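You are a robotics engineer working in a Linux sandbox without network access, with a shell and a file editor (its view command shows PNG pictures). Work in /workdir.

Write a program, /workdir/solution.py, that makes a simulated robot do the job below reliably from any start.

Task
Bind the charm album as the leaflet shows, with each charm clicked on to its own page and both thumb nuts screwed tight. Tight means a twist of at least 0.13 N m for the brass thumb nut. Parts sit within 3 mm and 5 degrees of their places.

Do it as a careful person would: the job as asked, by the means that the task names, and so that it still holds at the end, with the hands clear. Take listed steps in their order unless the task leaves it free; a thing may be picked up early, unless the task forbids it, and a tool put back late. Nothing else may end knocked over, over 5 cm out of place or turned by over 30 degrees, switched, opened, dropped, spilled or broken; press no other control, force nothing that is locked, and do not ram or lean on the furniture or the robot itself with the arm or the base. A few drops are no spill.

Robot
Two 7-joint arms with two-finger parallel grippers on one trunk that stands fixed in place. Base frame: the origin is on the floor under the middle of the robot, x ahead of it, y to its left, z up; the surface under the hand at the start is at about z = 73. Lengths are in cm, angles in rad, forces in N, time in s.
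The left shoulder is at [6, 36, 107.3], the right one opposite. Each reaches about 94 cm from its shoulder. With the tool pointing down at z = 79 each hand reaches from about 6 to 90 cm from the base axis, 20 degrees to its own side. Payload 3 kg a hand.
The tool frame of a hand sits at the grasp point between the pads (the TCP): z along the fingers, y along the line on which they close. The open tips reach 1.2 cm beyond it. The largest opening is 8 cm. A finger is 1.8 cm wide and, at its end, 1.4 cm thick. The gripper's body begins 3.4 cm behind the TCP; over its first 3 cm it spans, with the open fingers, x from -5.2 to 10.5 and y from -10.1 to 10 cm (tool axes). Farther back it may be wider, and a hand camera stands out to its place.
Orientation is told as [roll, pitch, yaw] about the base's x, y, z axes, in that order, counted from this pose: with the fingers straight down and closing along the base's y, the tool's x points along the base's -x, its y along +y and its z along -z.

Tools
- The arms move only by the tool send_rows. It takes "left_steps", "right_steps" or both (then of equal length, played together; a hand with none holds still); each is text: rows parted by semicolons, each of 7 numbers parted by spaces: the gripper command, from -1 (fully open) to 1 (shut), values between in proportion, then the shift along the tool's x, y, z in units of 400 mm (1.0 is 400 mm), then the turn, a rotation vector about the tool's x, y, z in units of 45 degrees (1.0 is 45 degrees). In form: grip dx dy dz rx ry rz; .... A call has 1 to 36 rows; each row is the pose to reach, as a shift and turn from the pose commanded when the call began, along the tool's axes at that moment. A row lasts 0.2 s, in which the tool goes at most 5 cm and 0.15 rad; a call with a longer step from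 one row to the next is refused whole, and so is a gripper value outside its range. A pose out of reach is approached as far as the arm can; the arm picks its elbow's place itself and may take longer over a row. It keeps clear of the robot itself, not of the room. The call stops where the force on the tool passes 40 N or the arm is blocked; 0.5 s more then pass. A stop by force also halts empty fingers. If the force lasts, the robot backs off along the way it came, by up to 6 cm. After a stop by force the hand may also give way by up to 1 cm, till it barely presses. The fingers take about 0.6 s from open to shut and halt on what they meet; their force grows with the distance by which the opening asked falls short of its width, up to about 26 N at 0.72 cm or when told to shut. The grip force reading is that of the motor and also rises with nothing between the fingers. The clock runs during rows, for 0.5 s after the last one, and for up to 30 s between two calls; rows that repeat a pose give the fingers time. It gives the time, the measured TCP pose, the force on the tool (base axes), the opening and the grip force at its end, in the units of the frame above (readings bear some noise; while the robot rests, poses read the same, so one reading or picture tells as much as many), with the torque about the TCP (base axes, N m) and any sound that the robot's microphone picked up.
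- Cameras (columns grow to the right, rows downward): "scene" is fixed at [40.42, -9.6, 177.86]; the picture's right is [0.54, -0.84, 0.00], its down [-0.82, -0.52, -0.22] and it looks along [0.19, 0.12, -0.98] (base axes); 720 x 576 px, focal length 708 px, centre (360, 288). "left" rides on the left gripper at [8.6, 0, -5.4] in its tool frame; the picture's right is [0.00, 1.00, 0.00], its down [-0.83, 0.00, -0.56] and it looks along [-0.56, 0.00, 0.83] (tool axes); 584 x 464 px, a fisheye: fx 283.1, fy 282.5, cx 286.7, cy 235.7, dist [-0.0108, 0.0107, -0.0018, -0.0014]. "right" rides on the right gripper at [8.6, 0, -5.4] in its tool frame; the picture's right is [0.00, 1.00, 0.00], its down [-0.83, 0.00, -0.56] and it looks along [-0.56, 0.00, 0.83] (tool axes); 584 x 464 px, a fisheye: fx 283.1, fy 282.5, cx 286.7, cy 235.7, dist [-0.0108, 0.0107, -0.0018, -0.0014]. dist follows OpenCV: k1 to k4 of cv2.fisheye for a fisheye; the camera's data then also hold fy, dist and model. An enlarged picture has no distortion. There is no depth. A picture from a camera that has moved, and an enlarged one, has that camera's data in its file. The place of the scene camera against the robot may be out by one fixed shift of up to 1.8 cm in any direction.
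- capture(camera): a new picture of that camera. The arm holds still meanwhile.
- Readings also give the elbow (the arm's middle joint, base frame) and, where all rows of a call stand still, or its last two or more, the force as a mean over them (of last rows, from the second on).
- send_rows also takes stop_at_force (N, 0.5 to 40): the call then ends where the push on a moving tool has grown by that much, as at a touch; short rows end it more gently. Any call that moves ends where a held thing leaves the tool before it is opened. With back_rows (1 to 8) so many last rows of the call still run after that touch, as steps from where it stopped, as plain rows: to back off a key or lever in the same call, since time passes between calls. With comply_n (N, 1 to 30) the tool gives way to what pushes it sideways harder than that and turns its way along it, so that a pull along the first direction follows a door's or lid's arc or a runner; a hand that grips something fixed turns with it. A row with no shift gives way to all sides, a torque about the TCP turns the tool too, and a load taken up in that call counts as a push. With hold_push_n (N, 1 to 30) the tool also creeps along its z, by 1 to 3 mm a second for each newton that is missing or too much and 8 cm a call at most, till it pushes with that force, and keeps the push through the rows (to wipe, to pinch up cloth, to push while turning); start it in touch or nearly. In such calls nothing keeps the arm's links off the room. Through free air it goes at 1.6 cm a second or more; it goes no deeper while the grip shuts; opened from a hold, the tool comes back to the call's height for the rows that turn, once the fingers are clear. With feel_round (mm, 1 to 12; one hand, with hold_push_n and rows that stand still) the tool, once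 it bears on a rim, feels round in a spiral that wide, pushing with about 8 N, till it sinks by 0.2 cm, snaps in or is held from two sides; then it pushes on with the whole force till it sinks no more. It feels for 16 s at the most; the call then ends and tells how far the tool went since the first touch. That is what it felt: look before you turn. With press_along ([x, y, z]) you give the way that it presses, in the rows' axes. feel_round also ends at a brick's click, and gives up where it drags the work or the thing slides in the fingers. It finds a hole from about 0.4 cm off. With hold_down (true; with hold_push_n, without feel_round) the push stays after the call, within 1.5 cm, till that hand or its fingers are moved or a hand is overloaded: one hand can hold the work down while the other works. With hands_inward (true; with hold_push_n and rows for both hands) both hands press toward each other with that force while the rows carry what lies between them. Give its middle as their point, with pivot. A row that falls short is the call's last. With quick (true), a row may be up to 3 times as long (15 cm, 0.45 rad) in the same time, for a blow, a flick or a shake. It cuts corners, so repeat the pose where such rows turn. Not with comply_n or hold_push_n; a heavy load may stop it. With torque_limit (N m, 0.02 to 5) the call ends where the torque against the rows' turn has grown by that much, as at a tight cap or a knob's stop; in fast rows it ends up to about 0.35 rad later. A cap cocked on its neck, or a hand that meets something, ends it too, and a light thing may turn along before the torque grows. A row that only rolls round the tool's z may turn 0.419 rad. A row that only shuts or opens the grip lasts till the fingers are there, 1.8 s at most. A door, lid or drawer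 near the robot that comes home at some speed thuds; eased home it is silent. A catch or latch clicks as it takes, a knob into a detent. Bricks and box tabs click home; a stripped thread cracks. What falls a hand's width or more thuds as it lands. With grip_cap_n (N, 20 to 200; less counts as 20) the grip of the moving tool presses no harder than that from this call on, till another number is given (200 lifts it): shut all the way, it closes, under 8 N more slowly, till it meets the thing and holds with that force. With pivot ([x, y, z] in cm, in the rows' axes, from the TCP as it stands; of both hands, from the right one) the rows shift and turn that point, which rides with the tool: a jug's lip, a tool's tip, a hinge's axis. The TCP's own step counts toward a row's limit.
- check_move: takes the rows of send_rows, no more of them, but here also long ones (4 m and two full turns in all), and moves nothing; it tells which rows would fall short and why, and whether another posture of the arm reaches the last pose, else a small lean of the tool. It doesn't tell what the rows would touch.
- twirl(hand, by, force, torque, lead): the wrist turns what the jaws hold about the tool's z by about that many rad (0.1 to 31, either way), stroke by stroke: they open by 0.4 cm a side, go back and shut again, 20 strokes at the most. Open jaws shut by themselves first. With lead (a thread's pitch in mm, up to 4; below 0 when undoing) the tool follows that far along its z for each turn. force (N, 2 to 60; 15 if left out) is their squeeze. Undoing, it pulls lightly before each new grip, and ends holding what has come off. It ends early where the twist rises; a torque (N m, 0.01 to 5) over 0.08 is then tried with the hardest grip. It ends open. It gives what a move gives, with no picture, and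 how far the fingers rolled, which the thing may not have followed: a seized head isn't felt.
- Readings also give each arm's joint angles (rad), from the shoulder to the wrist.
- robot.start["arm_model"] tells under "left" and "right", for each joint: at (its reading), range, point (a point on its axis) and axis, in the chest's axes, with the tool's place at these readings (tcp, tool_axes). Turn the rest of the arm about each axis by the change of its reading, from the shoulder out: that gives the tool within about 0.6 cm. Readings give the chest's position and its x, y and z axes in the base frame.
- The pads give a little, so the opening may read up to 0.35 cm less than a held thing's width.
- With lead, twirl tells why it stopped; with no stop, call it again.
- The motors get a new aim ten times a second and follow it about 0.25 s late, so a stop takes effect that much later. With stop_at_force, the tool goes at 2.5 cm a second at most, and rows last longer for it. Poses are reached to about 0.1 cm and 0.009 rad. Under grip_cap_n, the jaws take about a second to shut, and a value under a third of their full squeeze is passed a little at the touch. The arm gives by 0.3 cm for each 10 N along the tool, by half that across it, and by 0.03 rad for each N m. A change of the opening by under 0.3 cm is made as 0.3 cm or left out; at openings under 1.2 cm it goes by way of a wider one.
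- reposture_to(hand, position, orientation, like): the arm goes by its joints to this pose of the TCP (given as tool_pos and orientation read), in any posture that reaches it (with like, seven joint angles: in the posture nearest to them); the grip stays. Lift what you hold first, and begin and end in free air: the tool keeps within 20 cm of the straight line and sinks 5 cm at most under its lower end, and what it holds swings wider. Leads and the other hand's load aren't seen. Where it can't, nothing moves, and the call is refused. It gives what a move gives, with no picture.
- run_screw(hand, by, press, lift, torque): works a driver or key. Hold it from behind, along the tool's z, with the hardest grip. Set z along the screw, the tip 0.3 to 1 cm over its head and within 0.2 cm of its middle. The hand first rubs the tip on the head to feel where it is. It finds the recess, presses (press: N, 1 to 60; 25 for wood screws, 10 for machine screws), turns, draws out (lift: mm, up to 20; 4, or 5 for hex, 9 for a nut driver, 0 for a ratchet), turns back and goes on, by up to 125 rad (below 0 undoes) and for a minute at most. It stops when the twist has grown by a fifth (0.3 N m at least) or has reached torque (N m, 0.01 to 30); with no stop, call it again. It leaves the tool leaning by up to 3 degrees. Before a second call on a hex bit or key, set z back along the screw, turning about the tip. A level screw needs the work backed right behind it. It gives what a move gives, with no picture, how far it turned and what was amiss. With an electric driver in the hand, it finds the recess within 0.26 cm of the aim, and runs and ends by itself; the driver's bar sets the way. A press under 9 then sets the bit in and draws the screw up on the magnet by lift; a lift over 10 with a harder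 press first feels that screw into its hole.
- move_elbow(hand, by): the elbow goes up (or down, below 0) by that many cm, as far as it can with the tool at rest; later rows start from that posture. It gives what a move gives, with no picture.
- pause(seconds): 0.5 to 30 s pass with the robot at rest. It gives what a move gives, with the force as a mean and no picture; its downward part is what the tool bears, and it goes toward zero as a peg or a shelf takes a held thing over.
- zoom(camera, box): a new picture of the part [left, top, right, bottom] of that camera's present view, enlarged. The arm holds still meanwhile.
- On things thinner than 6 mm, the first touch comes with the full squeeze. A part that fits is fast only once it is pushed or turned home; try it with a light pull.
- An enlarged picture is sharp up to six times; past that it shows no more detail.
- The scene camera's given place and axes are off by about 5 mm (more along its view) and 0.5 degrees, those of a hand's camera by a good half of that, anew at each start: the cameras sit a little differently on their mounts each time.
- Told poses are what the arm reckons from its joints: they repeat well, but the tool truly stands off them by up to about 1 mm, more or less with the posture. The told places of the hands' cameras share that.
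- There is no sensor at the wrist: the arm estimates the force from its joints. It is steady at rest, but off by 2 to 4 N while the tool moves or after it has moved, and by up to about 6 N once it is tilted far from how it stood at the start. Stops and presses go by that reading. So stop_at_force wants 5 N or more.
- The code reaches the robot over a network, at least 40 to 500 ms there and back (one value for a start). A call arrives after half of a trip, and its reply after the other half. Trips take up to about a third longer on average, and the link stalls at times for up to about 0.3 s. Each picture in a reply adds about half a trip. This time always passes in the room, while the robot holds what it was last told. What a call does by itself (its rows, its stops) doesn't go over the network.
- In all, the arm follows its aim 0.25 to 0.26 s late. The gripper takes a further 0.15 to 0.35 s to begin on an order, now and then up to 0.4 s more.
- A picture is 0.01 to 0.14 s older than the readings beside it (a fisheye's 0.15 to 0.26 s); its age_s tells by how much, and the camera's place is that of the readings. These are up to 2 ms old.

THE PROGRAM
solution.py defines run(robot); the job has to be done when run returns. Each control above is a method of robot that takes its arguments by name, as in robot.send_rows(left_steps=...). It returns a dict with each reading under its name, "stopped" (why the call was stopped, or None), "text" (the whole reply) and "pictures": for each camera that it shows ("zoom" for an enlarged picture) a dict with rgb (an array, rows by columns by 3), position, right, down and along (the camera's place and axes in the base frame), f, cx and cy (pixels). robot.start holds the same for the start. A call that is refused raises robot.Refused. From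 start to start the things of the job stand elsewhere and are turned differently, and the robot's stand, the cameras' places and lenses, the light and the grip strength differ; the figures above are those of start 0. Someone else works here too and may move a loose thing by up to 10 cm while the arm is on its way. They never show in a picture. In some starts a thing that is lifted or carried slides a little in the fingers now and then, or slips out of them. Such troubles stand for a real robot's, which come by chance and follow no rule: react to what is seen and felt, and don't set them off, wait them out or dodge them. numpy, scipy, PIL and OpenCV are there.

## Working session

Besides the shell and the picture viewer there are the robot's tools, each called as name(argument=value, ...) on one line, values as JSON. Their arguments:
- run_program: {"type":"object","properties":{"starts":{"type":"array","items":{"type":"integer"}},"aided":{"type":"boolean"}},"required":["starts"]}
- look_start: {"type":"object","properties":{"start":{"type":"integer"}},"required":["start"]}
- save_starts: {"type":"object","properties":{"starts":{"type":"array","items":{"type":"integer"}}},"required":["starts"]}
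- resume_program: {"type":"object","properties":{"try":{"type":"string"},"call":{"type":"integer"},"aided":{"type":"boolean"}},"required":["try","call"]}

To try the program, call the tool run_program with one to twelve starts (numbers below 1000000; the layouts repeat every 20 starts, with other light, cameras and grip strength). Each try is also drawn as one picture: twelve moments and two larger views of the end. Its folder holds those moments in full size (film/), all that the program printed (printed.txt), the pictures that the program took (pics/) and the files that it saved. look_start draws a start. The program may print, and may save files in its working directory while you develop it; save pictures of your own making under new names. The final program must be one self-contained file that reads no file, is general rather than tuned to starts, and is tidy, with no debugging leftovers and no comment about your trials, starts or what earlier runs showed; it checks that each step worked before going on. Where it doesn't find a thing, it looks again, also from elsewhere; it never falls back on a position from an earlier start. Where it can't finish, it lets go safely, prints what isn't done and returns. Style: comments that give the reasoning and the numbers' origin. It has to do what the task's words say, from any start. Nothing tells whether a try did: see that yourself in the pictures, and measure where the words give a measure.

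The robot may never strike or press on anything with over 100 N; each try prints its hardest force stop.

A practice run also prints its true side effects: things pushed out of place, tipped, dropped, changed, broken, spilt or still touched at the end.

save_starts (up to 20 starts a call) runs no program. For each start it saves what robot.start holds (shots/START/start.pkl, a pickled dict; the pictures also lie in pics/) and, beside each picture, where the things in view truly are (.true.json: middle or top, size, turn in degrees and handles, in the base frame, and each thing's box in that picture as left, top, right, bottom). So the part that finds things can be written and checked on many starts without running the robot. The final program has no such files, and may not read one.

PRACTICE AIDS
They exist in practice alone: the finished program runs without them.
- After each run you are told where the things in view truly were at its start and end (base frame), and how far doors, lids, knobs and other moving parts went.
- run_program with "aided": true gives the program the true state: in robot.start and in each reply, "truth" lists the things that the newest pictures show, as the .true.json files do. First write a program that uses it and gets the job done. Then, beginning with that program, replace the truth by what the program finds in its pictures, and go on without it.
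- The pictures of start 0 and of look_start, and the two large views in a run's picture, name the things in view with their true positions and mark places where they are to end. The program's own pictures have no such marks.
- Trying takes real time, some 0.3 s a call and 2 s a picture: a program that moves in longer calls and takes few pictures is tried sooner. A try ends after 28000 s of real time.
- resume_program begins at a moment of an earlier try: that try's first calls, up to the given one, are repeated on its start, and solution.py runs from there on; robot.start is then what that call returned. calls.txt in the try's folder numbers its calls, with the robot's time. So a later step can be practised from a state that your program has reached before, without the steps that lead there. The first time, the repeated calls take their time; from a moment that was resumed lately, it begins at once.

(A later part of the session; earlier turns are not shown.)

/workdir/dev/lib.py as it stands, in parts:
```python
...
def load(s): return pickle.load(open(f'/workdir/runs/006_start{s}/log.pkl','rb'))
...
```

```bash
cd /workdir && cat exp/e5.py; cat dev/lib.py dev/m0.py dev/p1.py dev/f1.py dev/f2.py; ls runs; ls runs/014*/ | head -50; cat runs/014*/printed.txt | cut -c1-260 | head -120
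```

```text
def run(robot):
    j=Job(robot); b=j.bench; fill(b,robot.start['truth'])
    P=lambda n:[p for p in b.parts if n in p.name and not p.bound]
    q=apply(inv(b.board),P('brass')[0].frame[:3,3])[:2]
    var=min((('A',(7,-17)),('D',(5,-7)),('C',(-22,-16)),('B',(3,12))),key=lambda v:norm(q-v[1]))[0]; print('VARIANT',var)
    if var in 'AC': j.calibrate(j.hands[0],P('yellow')[0]); j.hands=j.hands[:1]
    else: j.calibrate(j.hands[1],P('green')[0]); j.hands=j.hands[1:]
    def take(part,seat):
        old=part.frame
        try: return j.take(part,seat)
        except Trouble as e:
            print(e); T=[t for h in ('left','right','scene') for t in robot.capture(camera=h)['truth'] if t['name']==part.name]
            t=min(T,key=lambda t:norm(t['centre']-old[:3,3])); part.frame=pose([*t['centre'][:2],old[2,3]])@turn('z',t['yaw']+(12.75 if part.shape is COG else 0))
            return j.take(part,seat)
    def feel(hand,push,wide):
        t0=hand.reply['time']; z0=hand.tool[:3,3].copy()
        hand.note(robot.send_rows(**hand.rows([hand.tool]*3),hold_push_n=push,feel_round=wide))
        print('FEEL',push,wide,'dt',round(hand.reply['time']-t0,1),'moved',hand.tool[:3,3]-z0); say(hand); print([l for l in hand.reply['text'].split('\n') if not l.startswith(('left','right','chest','time'))])
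    if var in 'AB':
        if var=='A': part=[p for p in P('strip') if abs(p.frame[0,3]-51.3)<.3][0]; where=pose((SPINE_X,0,.4))
        else: part=P('black')[0]; where=pose((0,0,2.05))
        hand=take(part,b.album@where); sh=part.shape
        cost,goal,short=placing(hand,sh,hand.load,hand.gap,b.album@where,b.terrain())
        spin=inv(b.album@where)@goal
        for off in ((.15,0),(0,-.15),(-.2,.15),(0,0)):
            j.find_posts(hand,goal@inv(hand.load)); goal=pose((*off,0))@b.album@where@spin
            tip=b.album[2,3]+POST_HEIGHT; at=raised(goal,tip+sh.thick/2+.2-goal[2,3])@inv(hand.load)
            j.travel(hand,raised(at,1.2)); hand.move(at,step=.7); print('OFF',off,'err',hand.tool[:3,3]-at[:3,3])
            st=hand.shift(-2.2,step=1,stop_at_force=6)
            print('end',hand.tool[:3,3]-at[:3,3]+UP*.2,'F',hand.force,st)
            if st:
                feel(hand,6,3); print('  now',hand.tool[:3,3]-at[:3,3]+UP*.2)
                if hand.tool[2,3]-at[2,3]+.2>-1.3: feel(hand,6,2); print('  now',hand.tool[:3,3]-at[:3,3]+UP*.2)
            j.weigh_up(hand)
            hand.shift(at[2,3]+1-hand.tool[2,3],step=1); j.weigh_up(hand)
    if var=='C':
        page=P('yellow')[0]
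        for name,pn,off,how in (('teal','yellow',(0,0),'plain'),('white','pink',(.12,0),'plain'),('gold',None,(0,.15),'feel')):
            if pn is None: page=Part('cover',PAGE); page.frame=raised(b.album,-.15); page=P('green')[0]
            else: page=P(pn)[0]
            part=P(name)[0]; where=pose((PIN_X,0,.55))
            hand=take(part,page.frame@where); sh=part.shape
            cost,goal,short=placing(hand,sh,hand.load,hand.gap,page.frame@where,b.terrain())
            spin=inv(page.frame@where)@goal
            j.confirm(hand,page,page.frame,goal@inv(hand.load)); goal=pose((*off,0))@page.frame@where@spin
            at=goal@inv(hand.load); j.travel(hand,raised(at,2)); hand.move(raised(at,.85),step=.7)
            print('OFF',off,'err',hand.tool[:3,3]-at[:3,3]-UP*.85)
            if how=='plain':
                for f in (6,12,20,30):
                    st=hand.move(raised(hand.tool,at[2,3]-hand.tool[2,3]-.03*f-.1),step=.3,stop_at_force=f); print('push',f,hand.tool[:3,3]-at[:3,3]); say(hand)
                j.weigh_up(hand)
                if hand.tool[2,3]-at[2,3]>.2: feel(hand,25,3); print('  now',hand.tool[:3,3]-at[:3,3])
            else:
                feel(hand,25,3); print('  now',hand.tool[:3,3]-at[:3,3])
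            j.weigh_up(hand)
            hand.grip(hand.gap+2*RELEASE+.2); hand.part=None; part.frame=goal; part.bound=True
            hand.move(raised(hand.tool,2),step=1); hand.opening=OPEN
            j.confirm(hand,part,goal,hand.tool)
    if var=='D':
        part=P('brass')[0]; where=pose((SPINE_X,-2,POST_HEIGHT+.3))
        hand=take(part,b.album@where)
        cost,goal,short=placing(hand,NUT,hand.load,hand.gap,b.album@where,b.terrain())
        j.find_posts(hand,goal@inv(hand.load)); goal=pose(apply(b.album,(SPINE_X,-2,POST_HEIGHT+.55)),goal[:3,:3]); at=goal@inv(hand.load)
        j.travel(hand,raised(at,1.4)); hand.move(raised(at,.25),step=.6); print('err',hand.tool[:3,3]-at[:3,3]-UP*.25,'load',hand.load[:3,3])
        hand.shift(-1.5,step=.3,stop_at_force=5); print('on',hand.tool[:3,3]-at[:3,3]); say(hand); j.weigh_up(hand)
        for by in (6.3,6.3,12):
            hand.note(robot.twirl(hand=hand.side,by=by,force=15,torque=.15,lead=.8)); print('tw',hand.tool[:3,3]-at[:3,3],hand.wrist(hand.tool)); say(hand)
            print([l for l in hand.reply['text'].split('\n') if not l.startswith(('left','right','chest','time'))])
            hand.part=None; v=hand.look(apply(goal,(0,0,-.5)),1.8)
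            fr,sh=locate(NUT,[v],[raised(goal,z) for z in np.arange(-2,.3,.1)],STILL,np.array([.02,.02,1,.05,.05,.5]))
            debug('nut',sh,fr[:3,3]-goal[:3,3],view=v,shape=NUT,frame=fr)
import glob,pickle,json,time,sys
import mont
def debug(*a,**k): pass
for f in sorted(glob.glob('/workdir/src/s[0-9]_*.py')): exec(compile(open(f).read(),f,'exec'))
np.set_printoptions(precision=3,suppress=True,linewidth=170)
STARTS=(0,2,3,4,5,7,11,13,14,15)
def load(s): return pickle.load(open(f'/workdir/runs/006_start{s}/log.pkl','rb'))
def draw(view,shape,frame,im=None,col=(255,0,255)):
    im=view.rgb[...,::-1].copy() if im is None else im
    P,_=visible_edges(shape,frame,view)
    for u in view.project(apply(frame,P)): cv2.circle(im,tuple((u*16).astype(int)),24,col,-1,cv2.LINE_AA,4)
    return im
def dbg(run,n):
    d=pickle.load(open(glob.glob(f'/workdir/runs/{run}*/d{n:03d}.pkl')[0],'rb'))
    d['V']=[View(dict(p,rgb=cv2.imdecode(p['png'],1)),c,s) for p,c,s in d['views']]
    return d
from lib import *
from p1 import truth,bench_from
M=pickle.load(open('mounts.pkl','rb'))
def views(s,tag,told=False):
    L=load(s); out=[]
    for l in L[1:]:
        if l['tag']==tag:
            t0,m=M[s,l['h']]; t=camera_pose(l['pic'])@inv(t0)
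            boxes=np.array(finger_ends(8)+finger_roots(8)+BODY[:2])
            v=View(l['pic'],t@(t0 if told else m),[(t@pose((a+b)/2),(b-a)/2+.08) for a,b in boxes]); v.l=l; out.append(v)
    return out
from lib import *
class FakeRobot:
    def __init__(s,start): s.start=start
SH={'strip':STRIP,'tag':PAGE,'album':PAGE,'ring':RING,'flower':FLOWER,'hexagon':HEXAGON,'sun':SUN,'cog':COG,'thumb':NUT}
def truth(s):
    T={}
    for f in glob.glob(f'/workdir/shots/{s}/pics/*.true.json'):
        for t in json.load(open(f))['things']: T[(t['name'],tuple(t['centre']))]=t
    return list(T.values())
def bench_from(T):
    ref={'black':(0,-20),'blue':(9.5,-20),'green':(-9.5,-20),'yellow':(0,20),'pink':(9.5,20)}
    t=[t for t in T if t['name'].split()[0] in ref][0]; bx,by=np.array(t['centre'][:2])-ref[t['name'].split()[0]]
    b=Bench(); B=pose((bx+1.5,by,74.7))@turn('z',-90)
    for t in T:
        sh=SH[t['name'].split()[1]]; c=list(t['centre'])
        p=[p for p in b.parts if p.shape is sh and p.frame is None and (sh is not PAGE or p.colour==t['name'].split()[0])][0]
        if sh is PAGE: c[2]=75.15
        elif t['tilt']==0 and c[2]>74.4: c[2]=74.1+sh.thick/2
        p.frame=pose(c)@turn('z',t['yaw']+(12.75 if sh is COG else 0)); p.tilt=t['tilt']
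        if 0<t['tilt']<180:
            q=apply(inv(B),c); d=[(q[0]-40,(1,0)),(-40-q[0],(-1,0)),(q[1]-13.35,(0,1)),(-17.65-q[1],(0,-1))]
            o=B[:3,:3]@[*max(d)[1],0]; p.frame=twist(np.r_[c,np.cross(UP,o)*np.radians(t['tilt'])])@turn('z',t['yaw'])
    b.board=B; b.album=B.copy(); b.leaflet=B@pose((0,16,-1.3))
    return b
ORDER=['strip','blue','gold','strip','yellow','purple','strip','green','white','strip','pink','teal','strip','black','red','brass']
def seat_for(b,k,sh):
    lv=min(k//3,5); z=1.1*lv
    if sh is STRIP: return b.album@pose((SPINE_X,0,z+.4))
    if sh is PAGE: return b.album@pose((0,0,z+.95))
    if sh is NUT: return b.album@pose((SPINE_X,2,POST_HEIGHT+.3))
    return b.album@pose((PIN_X,0,z+1.5))
if __name__=='__main__':
  for s in map(int,sys.argv[1:]):
    st=pickle.load(open(f'/workdir/shots/{s}/start.pkl','rb')); H=[Hand(FakeRobot(st),h) for h in ('left','right')]
    b=bench_from(truth(s)); out=[]; t0=time.time()
    for k,name in enumerate(ORDER):
        best=None
        for p in b.parts:
            if name in p.name and not p.bound:
                seat=seat_for(b,k,p.shape); ter=b.terrain(p); P=plans(p,H,seat,ter)
                if P and (best is None or P[0].cost<best[0].cost): best=(P[0],p,seat,ter)
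        if best is None: out.append(name+':NONE'); p=[p for p in b.parts if name in p.name and not p.bound][0]; p.bound=True; p.frame=seat_for(b,k,p.shape); continue
        g,p,seat,ter=best; load=inv(g.tool)@p.frame
        w=placing(g.hand,p.shape,load,g.width,seat,ter) if is_flat(p.frame) else None
        lean=round(np.degrees(np.arcsin(-g.tool[2,0])))
        out.append(f"{name[:3]}:{g.hand.side[0]}{g.cost:.0f}"+(f"/l{lean}" if lean else '')+(f"/s{g.spare}" if g.spare<.7 else '')+('/E' if p.shape is STRIP and g.width>5 else '')+(f"/o{load[0,3]:.0f}" if p.shape is PAGE else '')+(f"/h{w[2]:.1f}" if w and w[2]>0 else '')+('' if w else '/REST'))
        p.bound=True; p.frame=seat
    print(s,' '.join(out),round(time.time()-t0))
from m0 import *
res={}
for s in (map(int,sys.argv[1:]) if sys.argv[1:] else STARTS):
    T=bench_from(truth(s)); b=Bench(); t0=time.time()
    B=find_board(views(s,'wide',True),73.0); e0=untwist(inv(T.board)@B); V=views(s,'tile'); t1=time.time()
    B=fit_board(V,B); e1=untwist(inv(T.board)@B); b.board=B; b.album=B.copy(); t2=time.time()
    b.leaflet=fit_leaflet(V,B); t3=time.time()
    for p in b.pages: p.frame=B@RAILS[p.colour]
    find_parts(b,V); t4=time.time()
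    print(s,'board',e0[[0,1,5]]*(1,1,57),e1[[0,1,2,5]]*(1,1,1,57),'leaf',None if b.leaflet is None else untwist(inv(B)@b.leaflet)[[0,1,5]]*(1,1,57),np.diff([t0,t1,t2,t3,t4]).round(1))
    o=[]
    for p in b.strips+b.charms+b.nuts:
        if p.frame is None: o.append(p.name+' LOST'); continue
        q=min((q for q in T.parts if q.shape is p.shape and q.frame is not None),key=lambda q:apart(q.frame,p.frame)[0])
        o.append('%s %.2f e%.2f'%(p.name.split()[1][:3],0,apart(q.frame,p.frame)[0])+(' t%d/%d%s'%(tilt(p.frame),q.tilt,'R' if p.rough else '') if p.rough or q.tilt else ''))
    print('   ',' | '.join(o))
    ims=[]
    for v in (V[1],V[0],V[2],V[3]):
        im=draw(v,BOARD_EDGES,B,col=(0,255,0))
        if b.leaflet is not None: draw(v,LEAFLET_EDGES,b.leaflet,im,(0,0,255))
        for p in b.strips+b.charms+b.nuts:
            if p.frame is not None:
                P,_=visible_edges(p.shape,p.frame,v)
                for u in v.project(apply(p.frame,P)): im[int(u[1]+.5),int(u[0]+.5)]=(255,0,255)
        ims.append(im)
    cv2.imwrite(f'../v/f{s}.png',np.hstack(ims))
    pickle.dump([(p.frame,p.rough) for p in b.parts]+[b.leaflet,B],open(f'found{s}.pkl','wb'))
from m0 import *
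import m0,lib
s=int(sys.argv[1]); f=pickle.load(open(f'found{s}.pkl','rb')); b=Bench(); B=f[-1]; b.board=B; b.album=B.copy(); b.leaflet=f[-2]
for p in b.pages: p.frame=B@RAILS[p.colour]
old=lib.fit_loose
def fl(bench,shape,views,place,reach):
    r=old(bench,shape,views,place,reach); print(round(shape.radius,1),apply(inv(B),place)[:2].round(1),None if r[0] is None else (apply(inv(B),r[0][:3,3]).round(2),round(tilt(r[0]))),round(r[1],2),r[2]); return r
lib.fit_loose=fl
find_parts(b,views(s,'tile'))
002_start10
003_start10
004_start10
005_start10
006_start0
006_start11
006_start13
006_start14
006_start15
006_start2
006_start3
006_start4
006_start5
006_start7
007_start10
008_start10
009_start10
010_start10
011_start10
012_start10
013_start10
014_start10
014_start18
014_start6
014_start8
runs/014_start10/:
calls.txt
d001.pkl
d001_sight.jpg
d002.pkl
d002_held.jpg
d003.pkl
d003_posts.jpg
d004.pkl
d004_held.jpg
d005.pkl
d005_held.jpg
d006.pkl
d006_posts.jpg
d007.pkl
d007_held.jpg
d008.pkl
d008_held.jpg
d009.pkl
d009_posts.jpg
d010.pkl
d010_held.jpg
d011.pkl
d011_held.jpg
d012.pkl
d012_posts.jpg
d013.pkl
d013_held.jpg
d014.pkl
d014_held.jpg
film
film.png
pics
printed.txt
solution.py

runs/014_start18/:
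calls.txt
d001.pkl
d001_sight.jpg
d002.pkl
d002_held.jpg
d003.pkl
d003_posts.jpg
d004.pkl
d004_held.jpg
d005.pkl
d005_held.jpg
d006.pkl
d006_posts.jpg
VARIANT A
 calibrated left 0.98 1.0 [64.51 22.02 75.19] [ 0.12 -0.21  0.4   0.    0.    0.01]
d001 sight spine strip 1.0 [51.4  27.29 74.51]
 grasp spine strip left 7.21 5.8 0.7 [-91.14 -35.29] 0.0 [0.  0.  0.9]
 down None [-0.01  0.04  0.05 -0.    0.01  0.  ] [0.2 0.  0.4]
 shut 5.73 [0.2 0.  0.4]
d002 held spine strip 1.0 [0.02 0.01 0.82] [-0.01  0.05  0.04  0.31 -0.07 -0.1 ] 5.73
d003 posts 0.88 [66.1   7.32 74.73] -90.05
OFF (0.15, 0) err [ 0.01 -0.02 -0.  ]
end [0.02 0.   0.03] F [0.4 1.  2. ] stopped in row 2 (left hand): the force on the tool changed by as much as was asked; the commanded pose now lies on the row's line, as far along as the tool got
FEEL 6 3 dt 17.3 moved [0.14 0.22 0.01]
    66.3 [66.4, 7.52, 82.34] F [-2.2, -0.7, 4.4] M [-0.12, 0.03, 0.19] gap 5.73 None {'the left tool went since the first touch': [0.1, 0.23, 0.03]}
['the left tool went since the first touch: [0.1, 0.23, 0.03]']
  now [0.16 0.22 0.04]
FEEL 6 2 dt 8.5 moved [-0.26 -0.1  -0.96]
    74.8 [66.14, 7.42, 81.38] F [-0.5, 0.3, 2.9] M [-0.02, 0.1, 0.11] gap 5.73 stopped in row 3 (left hand): it sank and bears again, or is held from two sides; the commanded pose is now the measured one {'the left tool went since the first touch': [-0.27, -0.
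['the left tool went since the first touch: [-0.27, -0.11, -0.98]', 'stopped in row 3 (left hand): it sank and bears again, or is held from two sides; the commanded pose is now the measured one']
  now [-0.1   0.12 -0.92]
d004 held spine strip 0.91 [0.06 0.   0.8 ] [-0.04 -0.01  0.02 -0.13  0.24 -0.21] 5.73
d005 held spine strip 1.0 [0.03 0.01 0.82] [ 0.03  0.01 -0.02  0.15 -0.18  0.22] 5.73
d006 posts 0.82 [66.16  7.34 74.74] -90.11
OFF (0, -0.15) err [-0.02 -0.01 -0.03]
end [ 0.01 -0.02  0.01] F [-0.9 -0.1  0.2] stopped in row 2 (left hand): the force on the tool changed by as much as was asked; the commanded pose now lies on the row's line, as far along as the tool got
FEEL 6 3 dt 17.3 moved [0.21 0.28 0.  ]
    107.5 [66.37, 7.42, 82.32] F [-3.0, -2.1, 5.2] M [0.11, -0.1, 0.09] gap 5.73 None {'the left tool went since the first touch': [0.16, 0.29, 0.03]}
['the left tool went since the first touch: [0.16, 0.29, 0.03]']
  now [0.22 0.26 0.01]
FEEL 6 2 dt 8.2 moved [-0.31 -0.02 -4.7 ]
    115.7 [66.06, 7.4, 77.62] F [0.3, -0.1, 2.0] M [-0.05, 0.02, 0.15] gap 5.73 stopped in row 3 (left hand): it sank and bears again, or is held from two sides; the commanded pose is now the measured one {'the left tool went since the first touch': [-0.28, -0
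['the left tool went since the first touch: [-0.28, -0.02, -4.71]', 'stopped in row 3 (left hand): it sank and bears again, or is held from two sides; the commanded pose is now the measured one']
  now [-0.09  0.24 -4.69]
d007 held spine strip 0.88 [0.03 0.   0.82] [ 0.   -0.    0.    0.03 -0.1   0.04] 5.73
d008 held spine strip 1.0 [0.02 0.01 0.82] [ 0.    0.   -0.   -0.06  0.09 -0.07] 5.73
d009 posts 0.92 [66.15  7.35 74.71] -90.12
OFF (-0.2, 0.15) err [-0.02 -0.01  0.  ]
end [-0.   -0.03 -0.88] F [-0.3  1.  -1.8] stopped in row 3 (left hand): the force on the tool changed by as much as was asked; the commanded pose now lies on the row's line, as far along as the tool got
FEEL 6 3 dt 5.9 moved [ 0.04 -0.05 -3.76]
    137.7 [65.98, 7.39, 77.64] F [-0.2, 0.3, 1.6] M [-0.09, 0.0, 0.21] gap 5.73 stopped in row 3 (left hand): it sank and bears again, or is held from two sides; the commanded pose is now the measured one {'the left tool went since the first touch': [-0.04, -0
['the left tool went since the first touch: [-0.04, -0.03, -3.71]', 'stopped in row 3 (left hand): it sank and bears again, or is held from two sides; the commanded pose is now the measured one']
  now [ 0.04 -0.08 -4.64]
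d010 held spine strip 0.88 [0.02 0.01 0.82] [ 0.    0.   -0.   -0.07 -0.12 -0.08] 5.73
d011 held spine strip 1.0 [0.03 0.01 0.82] [-0.   -0.    0.    0.08  0.12  0.1 ] 5.73
d012 posts 0.91 [66.09  7.35 74.74] -90.11
OFF (0, 0) err [-0.02  0.01 -0.  ]
end [-0.01  0.05 -2.02] F [-0.7  0.6  1.7] None
d013 held spine strip 0.91 [0.05 0.   0.81] [-0.02 -0.    0.02 -0.04  0.06 -0.05] 5.73
d014 held spine strip 1.0 [0.03 0.01 0.82] [ 0.02  0.01 -0.01  0.01 -0.02  0.02] 5.73
VARIANT B
 calibrated right 1.0 1.0 [ 44.98 -18.01  75.17] [ 0.08 -0.09 -0.88  0.   -0.01  0.  ]
d001 sight black album cover 0.95 [ 54.43 -18.1   75.29]
 grasp black album cover right 1.1 5.8 0.7 [89.88 25.64] 0.0 [-1.    0.    0.55]
 down None [0.01 0.01 0.01 0.   0.   0.  ] [-0.2  3.3  1.6]
 shut 5.71 [-0.2  3.3  1.6]
d002 held black album cover 0.79 [-1.15 -0.    0.52] [-0.14 -0.01  0.03 -0.24 -0.19 -0.51] 5.71
d003 posts 0.95 [55.9   7.19 74.76] -90.1
OFF (0.15, 0) err [-0.02 -0.01 -0.03]
end [-0.06 -0.   -2.08] F [0.5 1.8 3. ] None
d004 held black album cover 0.78 [-1.15 -0.    0.5 ] [-0.   -0.    0.01 -0.03  0.56  0.05] 5.71
d005 held black album cover 0.82 [-1.15 -0.    0.5 ] [-0.    0.    0.    0.   -0.    0.01] 5.71
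d006 posts 0.78 [55.95  7.15 74.72] -90.42
OFF (0, -0.15) err [-0.03  0.05 -0.02]
end [-0.    0.15 -1.52] F [1.5 0.9 2.2] stopped in row 4 (right hand): the force on the tool changed by as much as was asked; the commanded pose now lies on the row's line, as far along as the tool got
FEEL 6 3 dt 5.2 moved [ 0.08  0.3  -1.71]
    55.1 [55.98, 1.01, 78.51] F [0.2, 2.0, 3.5] M [-0.11, 0.02, 0.2] gap 5.71 stopped in row 3 (right hand): it sank and bears again, or is held from two sides; the commanded pose is now the measured one {'the right tool went since the first touch': [0.02, 0.2
['the right tool went since the first touch: [0.02, 0.23, -1.39]', 'stopped in row 3 (right hand): it sank and bears again, or is held from two sides; the commanded pose is now the measured one']
  now [ 0.08  0.45 -3.23]
d007 held black album cover 0.98 [-1.05  0.    0.04] [ 0.09 -0.01  0.46  0.09 19.02  0.34] 5.71
d008 held black album cover 0.93 [-1.06  0.    0.04] [-0.   -0.    0.    0.16  0.03 -0.02] 5.71
d009 posts 0.96 [55.93  7.21 74.74] -90.25
OFF (-0.2, 0.15) err [-0.    0.05 -0.06]
end [-0.01  0.07  0.07] F [ 0.   1.5 -0.1] stopped in row 2 (right hand): the force on the tool changed by as much as was asked; the commanded pose now lies on the row's line, as far along as the tool got
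FEEL 6 3 dt 9.7 moved [ 0.06 -1.64 -5.17]
    77.5 [55.75, -0.49, 76.54] F [0.5, 0.5, 0.6] M [-0.3, 0.09, -0.02] gap 5.71 stopped in row 3 (right hand): it sank and bears again, or is held from two sides; the commanded pose is now the measured one {'the right tool went since the first touch': [0.01, -
['the right tool went since the first touch: [0.01, -1.44, -4.79]', 'stopped in row 3 (right hand): it sank and bears again, or is held from two sides; the commanded pose is now the measured one']
  now [ 0.05 -1.57 -5.1 ]
d010 held black album cover 0.94 [-1.   0.  -0.1] [ 0.01  0.    0.15 -0.41  9.11  0.05] 5.71
d011 held black album cover 0.97 [-1.01  0.   -0.1 ] [-0.   -0.   -0.    0.01 -0.03  0.01] 5.71
d012 posts 0.96 [55.97  7.22 74.75] -90.02
OFF (0, 0) err [ 0.04 -0.02  0.05]
end [ 0.01  0.01 -1.98] F [2.2 3.7 2.4] None
d013 held black album cover 0.96 [-1.01  0.   -0.1 ] [-0.   -0.   -0.    0.14  0.07  0.01] 5.71
d014 held black album cover 0.97 [-1.01  0.   -0.1 ] [ 0.   -0.    0.    0.02  0.04 -0.01] 5.71
VARIANT D
 calibrated right 1.0 0.98 [ 54.96 -18.01  75.18] [ 0.07 -0.   -0.58  0.   -0.   -0.  ]
d001 sight brass thumb nut 0.93 [59.02 -3.39 74.65]
 grasp brass thumb nut right 1.6 1.76 0.7 [ 55.   -21.58] 0.0 [-0.    0.    0.75]
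 down None [ 0.02 -0.05 -0.01  0.   -0.    0.  ] [-0.4 -0.4  0.2]
 shut 1.68 [-0.1  0.1  0.1]
d002 held brass thumb nut 1.0 [0.06 0.   0.7 ] [ 0.01 -0.08  0.    0.16 -0.38 -0.  ] 1.68
d003 posts 0.9 [66.05  7.32 74.76] -90.09
err [-0.04  0.01  0.09] load [0.06 0.   0.7 ]
on [-0.03  0.   -0.37]
    33.6 [64.03, 7.38, 81.99] F [0.2, -1.2, 0.6] M [0.2, -0.18, -0.08] gap 1.68 stopped in row 4 (right hand): the force on the tool changed by as much as was asked; the commanded pose now lies on the row's line, as far along as the tool got {'stopped in row 4
d004 held brass thumb nut 0.96 [0.09 0.   0.69] [-0.01 -0.02  0.01 -0.15  0.22  0.  ] 1.68
tw [-0.   -0.05 -0.42] (np.float64(73.79676347678618), np.float64(-7.936055617576983))
    61.5 [64.06, 7.33, 81.94] F [0.1, -1.4, -0.6] M [-0.1, -0.3, -0.12] gap 2.83 None {'fingers rolled': 6.301, 'strokes': 4}
['fingers rolled: 6.301', 'strokes: 4']
d005 nut 0.68 [ 0.01 -0.   -0.46]
tw [-0.03 -0.1  -0.48] (np.float64(72.59375264307528), np.float64(-9.121547480400864))
    90.3 [64.03, 7.28, 81.88] F [-0.6, -0.5, -0.2] M [0.05, -0.3, -0.06] gap 2.83 None {'fingers rolled': 6.301, 'strokes': 4}
['fingers rolled: 6.301', 'strokes: 4']
d006 nut 0.83 [ 0.01 -0.   -0.53]
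tw [-0.13 -0.1  -0.74] (np.float64(-75.51526443848978), np.float64(-157.27794617523034))
    131.1 [63.93, 7.28, 81.62] F [0.6, -1.6, 0.9] M [0.2, -0.15, -0.18] gap 2.78 None {'fingers rolled': 12.008, 'strokes': 5}
['fingers rolled: 12.008', 'strokes: 5']
d007 nut 0.39 [-0.   -0.   -2.04]
VARIANT C
 calibrated left 1.0 0.99 [59.49 11.98 75.19] [-0.04 -0.21 -0.54 -0.01  0.    0.  ]
d001 sight teal sun charm 0.88 [49.28 17.05 74.5 ]
 grasp teal sun charm left 2.2 2.7 0.7 [-62.97   5.68] 0.0 [ 0.  -0.   0.9]
 down None [-0.04 -0.02 -0.05 -0.01 -0.01  0.01] [-1.3 -0.3  0.5]
 shut 2.5 [-1.  -0.7  0.4]
d002 held teal sun charm 0.91 [0.07 0.   0.91] [ 0.03 -0.01 -0.    0.72  0.17 -2.  ] 2.5
d003 seated yellow tag page 0.99 [59.46 11.97 75.19] [ 0.   -0.03  0.   -0.31 -0.23 -0.1 ]
OFF (0, 0) err [-0.01 -0.05 -0.02]
push 6 [ 0.07 -0.04  0.05]
    35.8 [59.54, 9.47, 76.7] F [0.2, -1.0, 1.0] M [0.25, -0.07, -0.08] gap 2.5 stopped in row 5 (left hand): the force on the tool changed by as much as was asked; the commanded pose now lies on the row's line, as far along as the tool got {'stopped in row 5 (
push 12 [ 0.13 -0.06 -0.03]
    37.1 [59.6, 9.45, 76.62] F [-2.9, 0.9, 10.6] M [0.25, -0.05, -0.07] gap 2.5 None {}
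push 20 [ 0.16 -0.12 -0.16]
```

View /workdir/start0/pics/000_scene.png

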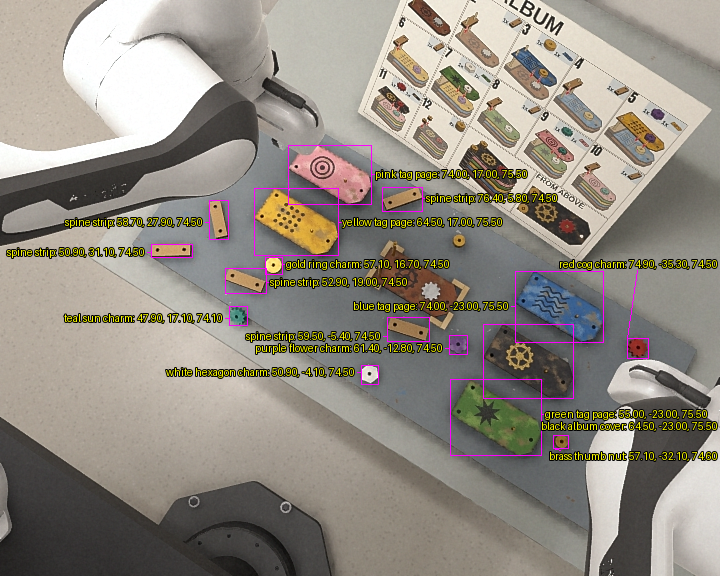

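```bash
cd /workdir && cat runs/014*/printed.txt | cut -c1-330 | tail -n +120; cat runs/014_start6/calls.txt | cut -c1-200 | head -60; cat dev/collect1.py
```

```text
push 20 [ 0.16 -0.12 -0.16]
    38.8 [59.63, 9.39, 76.49] F [-4.7, 2.0, 22.3] M [0.31, 0.23, -0.09] gap 2.46 None {'heard': 'snap'}
push 30 [ 0.35 -0.19 -0.07]
    40.2 [59.82, 9.32, 76.58] F [0.6, -1.2, 5.2] M [0.24, 0.03, -0.11] gap 2.44 stopped in row 4 (left hand): the force on the tool passed its limit at 41 N (the readings are from after the stop); the commanded pose is now the measured one {'heard': 'pop', 'stops so far': '1, the hardest at 41 N', 'stopped in row 4 (left hand)':
d004 held teal sun charm 0.96 [0.06 0.01 0.81] [-0.01 -0.    0.1  -0.64  0.17 -8.68] 2.44
d005 held teal sun charm 0.96 [0.08 0.01 0.8 ] [ 0.02 -0.01  0.01 -0.07 -0.12 -0.03] 2.44
d006 seated teal sun charm 0.86 [59.71  9.4  75.87] [-0.3   0.03  0.12  0.4   0.11 -8.84]
d007 sight white hexagon charm 1.0 [46.95 23.16 74.51]
 grasp white hexagon charm left 2.2 2.34 0.7 [-52.91   9.5 ] 0.0 [ 0.  -0.   0.9]
 down None [ 0.03 -0.01 -0.01 -0.01  0.    0.  ] [ 0.7 -0.6 -0.5]
 shut 2.15 [ 0.7 -0.8 -0.7]
d008 held white hexagon charm 0.92 [-0.07  0.01  0.94] [-0.04 -0.   -0.03  0.31  0.67  0.1 ] 2.15
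d009 seated pink tag page 0.75 [68.94 11.95 75.24] [ 0.05 -0.06  0.09 -1.24  0.5  -0.05]
OFF (0.12, 0) err [ 0.02 -0.02  0.01]
push 6 [ 0.09 -0.05  0.01]
    69.4 [69.17, 9.54, 76.71] F [-1.8, -0.2, 5.2] M [-0.01, -0.12, -0.03] gap 2.15 None {'stops so far': '1, the hardest at 41 N'}
push 12 [ 0.17 -0.07 -0.04]
    70.8 [69.25, 9.52, 76.66] F [-3.1, 0.6, 12.3] M [0.0, -0.12, -0.01] gap 2.15 None {'stops so far': '1, the hardest at 41 N'}
push 20 [ 0.16 -0.06 -0.18]
    72.4 [69.24, 9.53, 76.52] F [-7.0, 2.1, 22.7] M [0.06, -0.02, -0.02] gap 2.15 None {'heard': 'snap', 'stops so far': '1, the hardest at 41 N'}
push 30 [ 0.37 -0.13 -0.2 ]
    73.9 [69.45, 9.46, 76.5] F [-1.1, 0.7, 4.1] M [0.02, -0.04, -0.17] gap 2.15 stopped in row 5 (left hand): the force on the tool passed its limit at 41 N (the readings are from after the stop); the commanded pose is now the measured one {'stops so far': '2, the hardest at 41 N', 'stopped in row 5 (left hand)': 'the force on t
d010 held white hexagon charm 0.98 [-0.09  0.01  0.88] [-0.02 -0.    0.06 -0.5   1.16 -0.1 ] 2.15
d011 held white hexagon charm 0.98 [-0.09  0.01  0.87] [ 0.   -0.    0.   -0.04  0.    0.05] 2.15
d012 seated white hexagon charm 1.0 [69.57  9.36 75.68] [-0.18 -0.5  -0.07 -1.03  1.01  0.36]
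d013 sight gold ring charm 1.0 [52.27 31.07 74.49]
 grasp gold ring charm left 4.13 2.4 0.7 [-33.5   17.48] 10.0 [0.   0.   1.05]
 down None [ 0.09 -0.02  0.   -0.   -0.    0.  ] [ 0.4 -0.9  1.2]
 shut 2.11 [-0.2 -0.6  1.6]
d014 held gold ring charm 1.0 [-0.09  0.01  1.05] [-0.04  0.05 -0.01  0.79  0.14 -0.  ] 2.11
d015 seated green tag page 0.88 [ 50.   -28.04  75.21] [ 0.04 -0.    0.06 -0.6  -0.3  -0.09]
OFF (0, 0.15) err [ 0.11 -0.03  0.03]
FEEL 25 3 dt 13.1 moved [ 0.1  -0.55 -1.02]
    122.0 [50.08, -30.64, 76.66] F [-2.4, 0.4, 5.1] M [0.03, -0.17, -0.01] gap 2.11 stopped in row 3 (left hand): it sank and bears again, or is held from two sides; the commanded pose is now the measured one {'the left tool went since the first touch': [0.06, -0.5, -0.64], 'heard': 'snap', 'stops so far': '2, the hardest at 41 
['the left tool went since the first touch: [0.06, -0.5, -0.64]', 'heard: snap', 'stops so far: 2, the hardest at 41 N', 'stopped in row 3 (left hand): it sank and bears again, or is held from two sides; the commanded pose is now the measured one']
  now [ 0.21 -0.58 -0.14]
d016 held gold ring charm 1.0 [-0.1   0.01  1.06] [-0.01  0.01 -0.01  0.15  0.09  0.  ] 2.11
d017 seated gold ring charm 0.8 [ 50.15 -30.87  75.64] [-0.43  0.43 -0.13  0.03 -0.08 -0.13]
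1 2.6 s send_rows
2 5.0 s send_rows
3 5.0 s zoom
4 6.6 s send_rows
5 6.7 s zoom
6 8.3 s send_rows
7 8.3 s zoom
8 8.4 s zoom
9 8.5 s zoom
10 12.1 s send_rows
11 12.2 s zoom
12 14.1 s send_rows
13 15.7 s send_rows
14 17.0 s send_rows
15 18.4 s send_rows
16 19.7 s send_rows
17 21.4 s send_rows
18 22.8 s send_rows
19 24.3 s send_rows
20 24.4 s zoom
21 27.0 s send_rows
22 27.1 s zoom
23 28.5 s send_rows
24 28.5 s zoom
25 30.8 s send_rows
26 32.2 s send_rows
27 33.6 s send_rows
28 33.6 s zoom
29 61.5 s twirl
30 61.5 s zoom
31 90.3 s twirl
32 90.5 s zoom
33 131.1 s twirl
34 131.1 s zoom
import numpy as np, cv2, pickle
from scipy.spatial.transform import Rotation as Rot
R0=np.diag([-1.,1,-1])
def Rof(o): return Rot.from_euler('xyz',o).as_matrix()@R0
def Ryl(yaw,lean=0):
    return Rot.from_euler('z',np.radians(yaw)).as_matrix()@R0@Rot.from_euler('y',np.radians(lean)).as_matrix()
class A:
    def __init__(s,robot):
        s.r=robot; s.last=robot.start; s.g={'left':-1,'right':-1}; s.log=[]
        s.mp=np.array([8.6,0,-5.4]); s.mR=np.array([[0,1,0],[-.8275,0,-.5615],[-.5615,0,.8275]]).T
    def pose(s,h): return np.array(s.last[h+'_tool_pos']),Rof(s.last[h+'_orientation'])
    def go(s,h,p,R=None,g=None,v=3.5,hold=1,**k):
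        if g is not None: s.g[h]=g
        p0,Ra=s.pose(h); Rb=Ra if R is None else R
        d=Ra.T@(np.array(p)-p0); rv=Rot.from_matrix(Ra.T@Rb).as_rotvec()
        n=int(max(1,np.ceil(np.linalg.norm(d)/v),np.ceil(np.linalg.norm(rv)/0.14)))
        rows=[[s.g[h],*(d*(i+1)/n/40),*(rv*(i+1)/n/(np.pi/4))] for i in range(n)]
        rows+= [rows[-1]]*hold
        s.last=s.r.send_rows(**{h+'_steps':';'.join(' '.join('%.5f'%v for v in r) for r in rows)},**k)
        return s.last
    def grip(s,h,gap,n=1,**k):
        s.g[h]=1-gap/4
        s.last=s.r.send_rows(**{h+'_steps':';'.join(['%.4f 0 0 0 0 0 0'%s.g[h]]*n)},**k)
        return s.last
    def zoom(s,h,P,rad,tag=''):
        p,R=s.pose(h); q=s.mR.T@(R.T@(np.array(P)-p)-s.mp)
        th=np.arctan2(np.hypot(q[0],q[1]),q[2]); u=283*th*q[:2]/max(np.hypot(q[0],q[1]),1e-9)+[286.7,235.7]
        w=283*rad/np.linalg.norm(q)
        box=[int(max(0,u[0]-w)),int(max(0,u[1]-w)),int(min(584,u[0]+w)),int(min(464,u[1]+w))]
        r=s.r.zoom(camera=h,box=box)
        z=r['pictures']['zoom']
        s.log.append(dict(tag=tag,pic=z,h=h,p=s.pose(h)[0],R=s.pose(h)[1],gap=s.last[h+'_finger_gap'],truth=r.get('truth'),box=box))
        return z
    def save(s): pickle.dump(s.log,open('log.pkl','wb'))
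    def say(s,h,t=''):
        r=s.last; print(t,r['time'],r[h+'_tool_pos'],r[h+'_orientation'],'F',r[h+'_wrist_force'],'M',r[h+'_moment'],'gap',r[h+'_finger_gap'],r[h+'_gripper_force'],r['stopped'],{k:v for k,v in r.items() if 'sound' in k or 'heard' in k})
def run(robot):
    a=A(robot)
    T=robot.start['truth']
    blk=[t for t in T if t['name'].startswith('black')][0]
    bx,by=blk['centre'][0],blk['centre'][1]+20
    a.log.append(dict(tag='start',start=robot.start))
    def cap(h,tag,box=None):
        r=robot.capture(camera=h) if box is None else robot.zoom(camera=h,box=box)
        a.log.append(dict(tag=tag,pic=r['pictures'][h if box is None else 'zoom'],h=h,p=a.pose(h)[0],R=a.pose(h)[1],gap=a.last[h+'_finger_gap'],truth=r.get('truth'),box=box))
    S={'left':1,'right':-1}
    for h in ('left','right'):
        a.go(h,(54,-8+S[h]*24,110),Ryl(0),hold=2); cap(h,'wide')
    for h in ('left','right'):
        s=S[h]; o='left' if h=='right' else 'right'
        a.go(o,(42,-s*50,105),Ryl(0))
        for y in (11,33):
            a.go(h,(bx-4.5,by+s*y,107),Ryl(0),hold=2); cap(h,'tile',[147,0,427,280])
        P=np.array([bx,by+s*20,75.3])
        for k,(dx,dy,dz) in enumerate(((4,0,11),(-4,5,11),(-4,-5,11))):
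            a.go(h,P+[dx,dy,dz],Ryl(0),hold=2); a.zoom(h,P,7.2,'cal')
            if k==0:
                p,R=a.pose(h)
                for sg in (-1,1): a.zoom(h,p+R@[0,sg*4.6,0.2],1.8,'pad')
        n=0
        for t in T:
            P=np.array(t['centre'])
            if (P[1]-by)*s>0 and 'page' not in t['name'] and 'cover' not in t['name'] and (t['tilt'] or P[2]<74.4 or (n<1 and P[0]<72 and 'strip' not in t['name'])):
                n+=not t['tilt']
                for dx,dy in ((4,-4),(-2,4)):
                    a.go(h,P+[min(dx,74-P[0]),dy,14],Ryl(0),hold=2); a.zoom(h,P,4.2 if 'strip' in t['name'] else 2.8,'part'); a.log[-1]['thing']=t
    a.save()
```

```bash
cd /workdir && for d in runs/006_* runs/014_* runs/013_*; do echo $d $(stat -c '%y' $d/solution.py | cut -c12-19) $(stat -c '%y' $d/printed.txt | cut -c12-19) $(stat -c '%y' $d/film.png | cut -c12-19) $(tail -1 $d/calls.txt); done; ls -la --time-style=full-iso dev/collect1.py exp/e5.py; nproc; free -g; python3 -c "
import pickle
st=pickle.load(open('shots/0/start.pkl','rb'))
print({k:(v if k not in ('pictures',) else {n:{a:b for a,b in p.items() if a!='rgb'} for n,p in v.items()}) for k,v in st.items()})"
```

```text
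runs/006_start0 18:48:03 18:48:04 00:00:00 42 56.9 s zoom
runs/006_start11 18:47:19 18:47:20 00:00:00 42 50.1 s zoom
runs/006_start13 18:48:39 18:48:39 00:00:00 54 78.7 s zoom
runs/006_start14 18:47:19 18:47:20 00:00:00 46 48.4 s zoom
runs/006_start15 18:48:01 18:48:02 00:00:00 50 49.9 s zoom
runs/006_start2 18:47:20 18:47:20 00:00:00 46 45.4 s zoom
runs/006_start3 18:48:41 18:48:42 00:00:00 42 45.0 s zoom
runs/006_start4 18:47:19 18:47:20 00:00:00 46 45.5 s zoom
runs/006_start5 18:48:01 18:48:01 00:00:00 42 46.7 s zoom
runs/006_start7 18:48:03 18:48:03 00:00:00 42 48.8 s zoom
runs/014_start10 20:05:57 20:14:49 00:00:00 65 157.9 s zoom
runs/014_start18 20:06:00 20:10:16 00:00:00 62 93.7 s zoom
runs/014_start6 20:06:00 20:11:34 00:00:00 34 131.1 s zoom
runs/014_start8 20:06:00 20:11:40 00:00:00 89 128.4 s zoom
runs/013_start10 19:47:32 20:00:35 00:00:00 166 271.3 s zoom
-rw-r--r-- 1 agent agent 3794 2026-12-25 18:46:39.669467637 +0000 dev/collect1.py
-rw-r--r-- 1 agent agent 5174 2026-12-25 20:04:28.914320419 +0000 exp/e5.py
2
               total        used        free      shared  buff/cache   available
Mem:               3           0           3           0           0           3
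Swap:              0           0           0
{'stopped': None, 'text': 'time: 0.0\nleft_tool_pos: [65.68, 22.19, 102.07]\nleft_orientation: [0.0, 0.0, 0.002]\nleft_wrist_force: [0.0, 0.0, 0.0]\nleft_moment: [0.0, 0.0, 0.0]\nleft_finger_gap: 8.0\nleft_gripper_force: 0.0\nleft_joint angles: [0.15, 0.239, 0.084, 1.888, -0.024, 1.014, 0.244]\nleft_elbow: [21.2, 33.01, 136.0]\nright_tool_pos: [59.24, -35.67, 105.49]\nright_orientation: [0.0, 0.0, 0.0]\nright_wrist_force: [0.0, 0.0, 0.0]\nright_moment: [0.0, 0.0, 0.0]\nright_finger_gap: 8.0\nright_gripper_force: 0.0\nright_joint angles: [0.016, -0.028, -0.009, 2.145, 0.0, 1.025, 0.007]\nright_elbow: [13.4, -35.99, 139.1]\nchest position: [-0.0, 0.01, 107.31]\nchest axes: [[1.0, 0.0004, 0.0], [-0.0004, 1.0, 0.0], [0.0, 0.0, 1.0]]', 'time': 0.0, 'left_tool_pos': [65.68, 22.19, 102.07], 'left_orientation': [0.0, 0.0, 0.002], 'left_wrist_force': [0.0, 0.0, 0.0], 'left_moment': [0.0, 0.0, 0.0], 'left_finger_gap': 8.0, 'left_gripper_force': 0.0, 'left_joint angles': [0.15, 0.239, 0.084, 1.888, -0.024, 1.014, 0.244], 'left_elbow': [21.2, 33.01, 136.0], 'right_tool_pos': [59.24, -35.67, 105.49], 'right_orientation': [0.0, 0.0, 0.0], 'right_wrist_force': [0.0, 0.0, 0.0], 'right_moment': [0.0, 0.0, 0.0], 'right_finger_gap': 8.0, 'right_gripper_force': 0.0, 'right_joint angles': [0.016, -0.028, -0.009, 2.145, 0.0, 1.025, 0.007], 'right_elbow': [13.4, -35.99, 139.1], 'chest position': [-0.0, 0.01, 107.31], 'chest axes': [[1.0, 0.0004, 0.0], [-0.0004, 1.0, 0.0], [0.0, 0.0, 1.0]], 'pictures': {'scene': {'position': array([ 40.42,  -9.6 , 177.86]), 'right': array([ 0.5362, -0.8441,  0.    ]), 'down': array([-0.8234, -0.523 , -0.22  ]), 'along': array([ 0.1857,  0.118 , -0.9755]), 'f': 707.9, 'cx': 360.0, 'cy': 288.0, 'age_s': 0.089}, 'right':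 {'position': array([ 50.58, -35.63, 110.84]), 'right': array([-2.4e-03,  1.0e+00, -9.0e-04]), 'down': array([0.8275, 0.0025, 0.5615]), 'along': array([ 5.615e-01,  6.000e-04, -8.275e-01]), 'f': 283.1, 'cx': 286.7, 'cy': 235.7, 'fy': 282.5, 'dist': array([-0.0108,  0.0107, -0.0018, -0.0014]), 'model': 'fisheye', 'age_s': 0.243}, 'left': {'position': array([ 57.03,  22.18, 107.49]), 'right': array([-2.9e-03,  1.0e+00, -4.0e-04]), 'down': array([0.8269, 0.0027, 0.5624]), 'along': array([ 0.5624,  0.0013, -0.8269]), 'f': 283.1, 'cx': 286.7, 'cy': 235.7, 'fy': 282.5, 'dist': array([-0.0108,  0.0107, -0.0018, -0.0014]), 'model': 'fisheye', 'age_s': 0.236}}, 'arm_model': {'left': {'at': [0.14975, 0.23998, 0.0836, 1.88792, -0.02391, 1.01404, 0.2447], 'range': [[-2.86234, 2.86234], [-1.72788, 1.72788], [-2.86234, 2.86234], [0.10472, 3.03687], [-2.86234, 2.86234], [-0.57596, 3.12414], [-3.64774, 2.07694]], 'point': [[6.0, 36.0, 0.0], [6.0, 36.0, 0.0], [13.43, 34.88, 30.69], [21.22, 33.01, 28.74], [57.14, 24.29, 15.47], [57.14, 24.29, 15.47], [65.69, 22.17, 4.78]], 'axis': [[0.0, 0.0, -1.0], [0.1492, 0.9888, 0.0], [-0.235, 0.0355, -0.9714], [0.2289, 0.9733, -0.0198], [-0.8242, 0.2046, 0.528], [0.2412, 0.9705, 0.0004], [-0.0006, -0.0003, 1.0]], 'slides': [False, False, False, False, False, False, False], 'tcp': [65.69, 22.17, -5.22], 'tool_axes': [[-1.0, -0.0011, -0.0006], [-0.0011, 1.0, 0.0003], [0.0006, 0.0003, -1.0]]}, 'right': {'at': [0.01571, -0.02827, -0.00942, 2.14553, -0.00052, 1.02521, 0.00628], 'range': [[-2.86234, 2.86234], [-1.72788, 1.72788], [-2.86234, 2.86234], [0.10472, 3.03687], [-2.86234, 2.86234], [-0.57596, 3.12414], [-3.64774, 2.07694]], 'point': [[6.0, -36.0, 0.0], [6.0, -36.0, 0.0], [5.11, -36.01, 31.59], [13.35, -35.96, 31.82], [50.45, -35.72, 18.91], [50.45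, -35.72, 18.91], [59.24, -35.67, 8.21]], 'axis': [[0.0, 0.0, 1.0], [-0.0157, 0.9999, 0.0], [-0.0283, -0.0004, 0.9996], [-0.0063, 1.0, 0.0003], [0.8543, 0.0056, -0.5197], [-0.0066, 1.0, -0.0002], [-0.0008, -0.0002, -1.0]], 'slides': [False, False, False, False, False, False, False], 'tcp': [59.23, -35.67, -1.79], 'tool_axes': [[-1.0, -0.0004, 0.0008], [-0.0004, 1.0, -0.0002], [-0.0008, -0.0002, -1.0]]}}}
```

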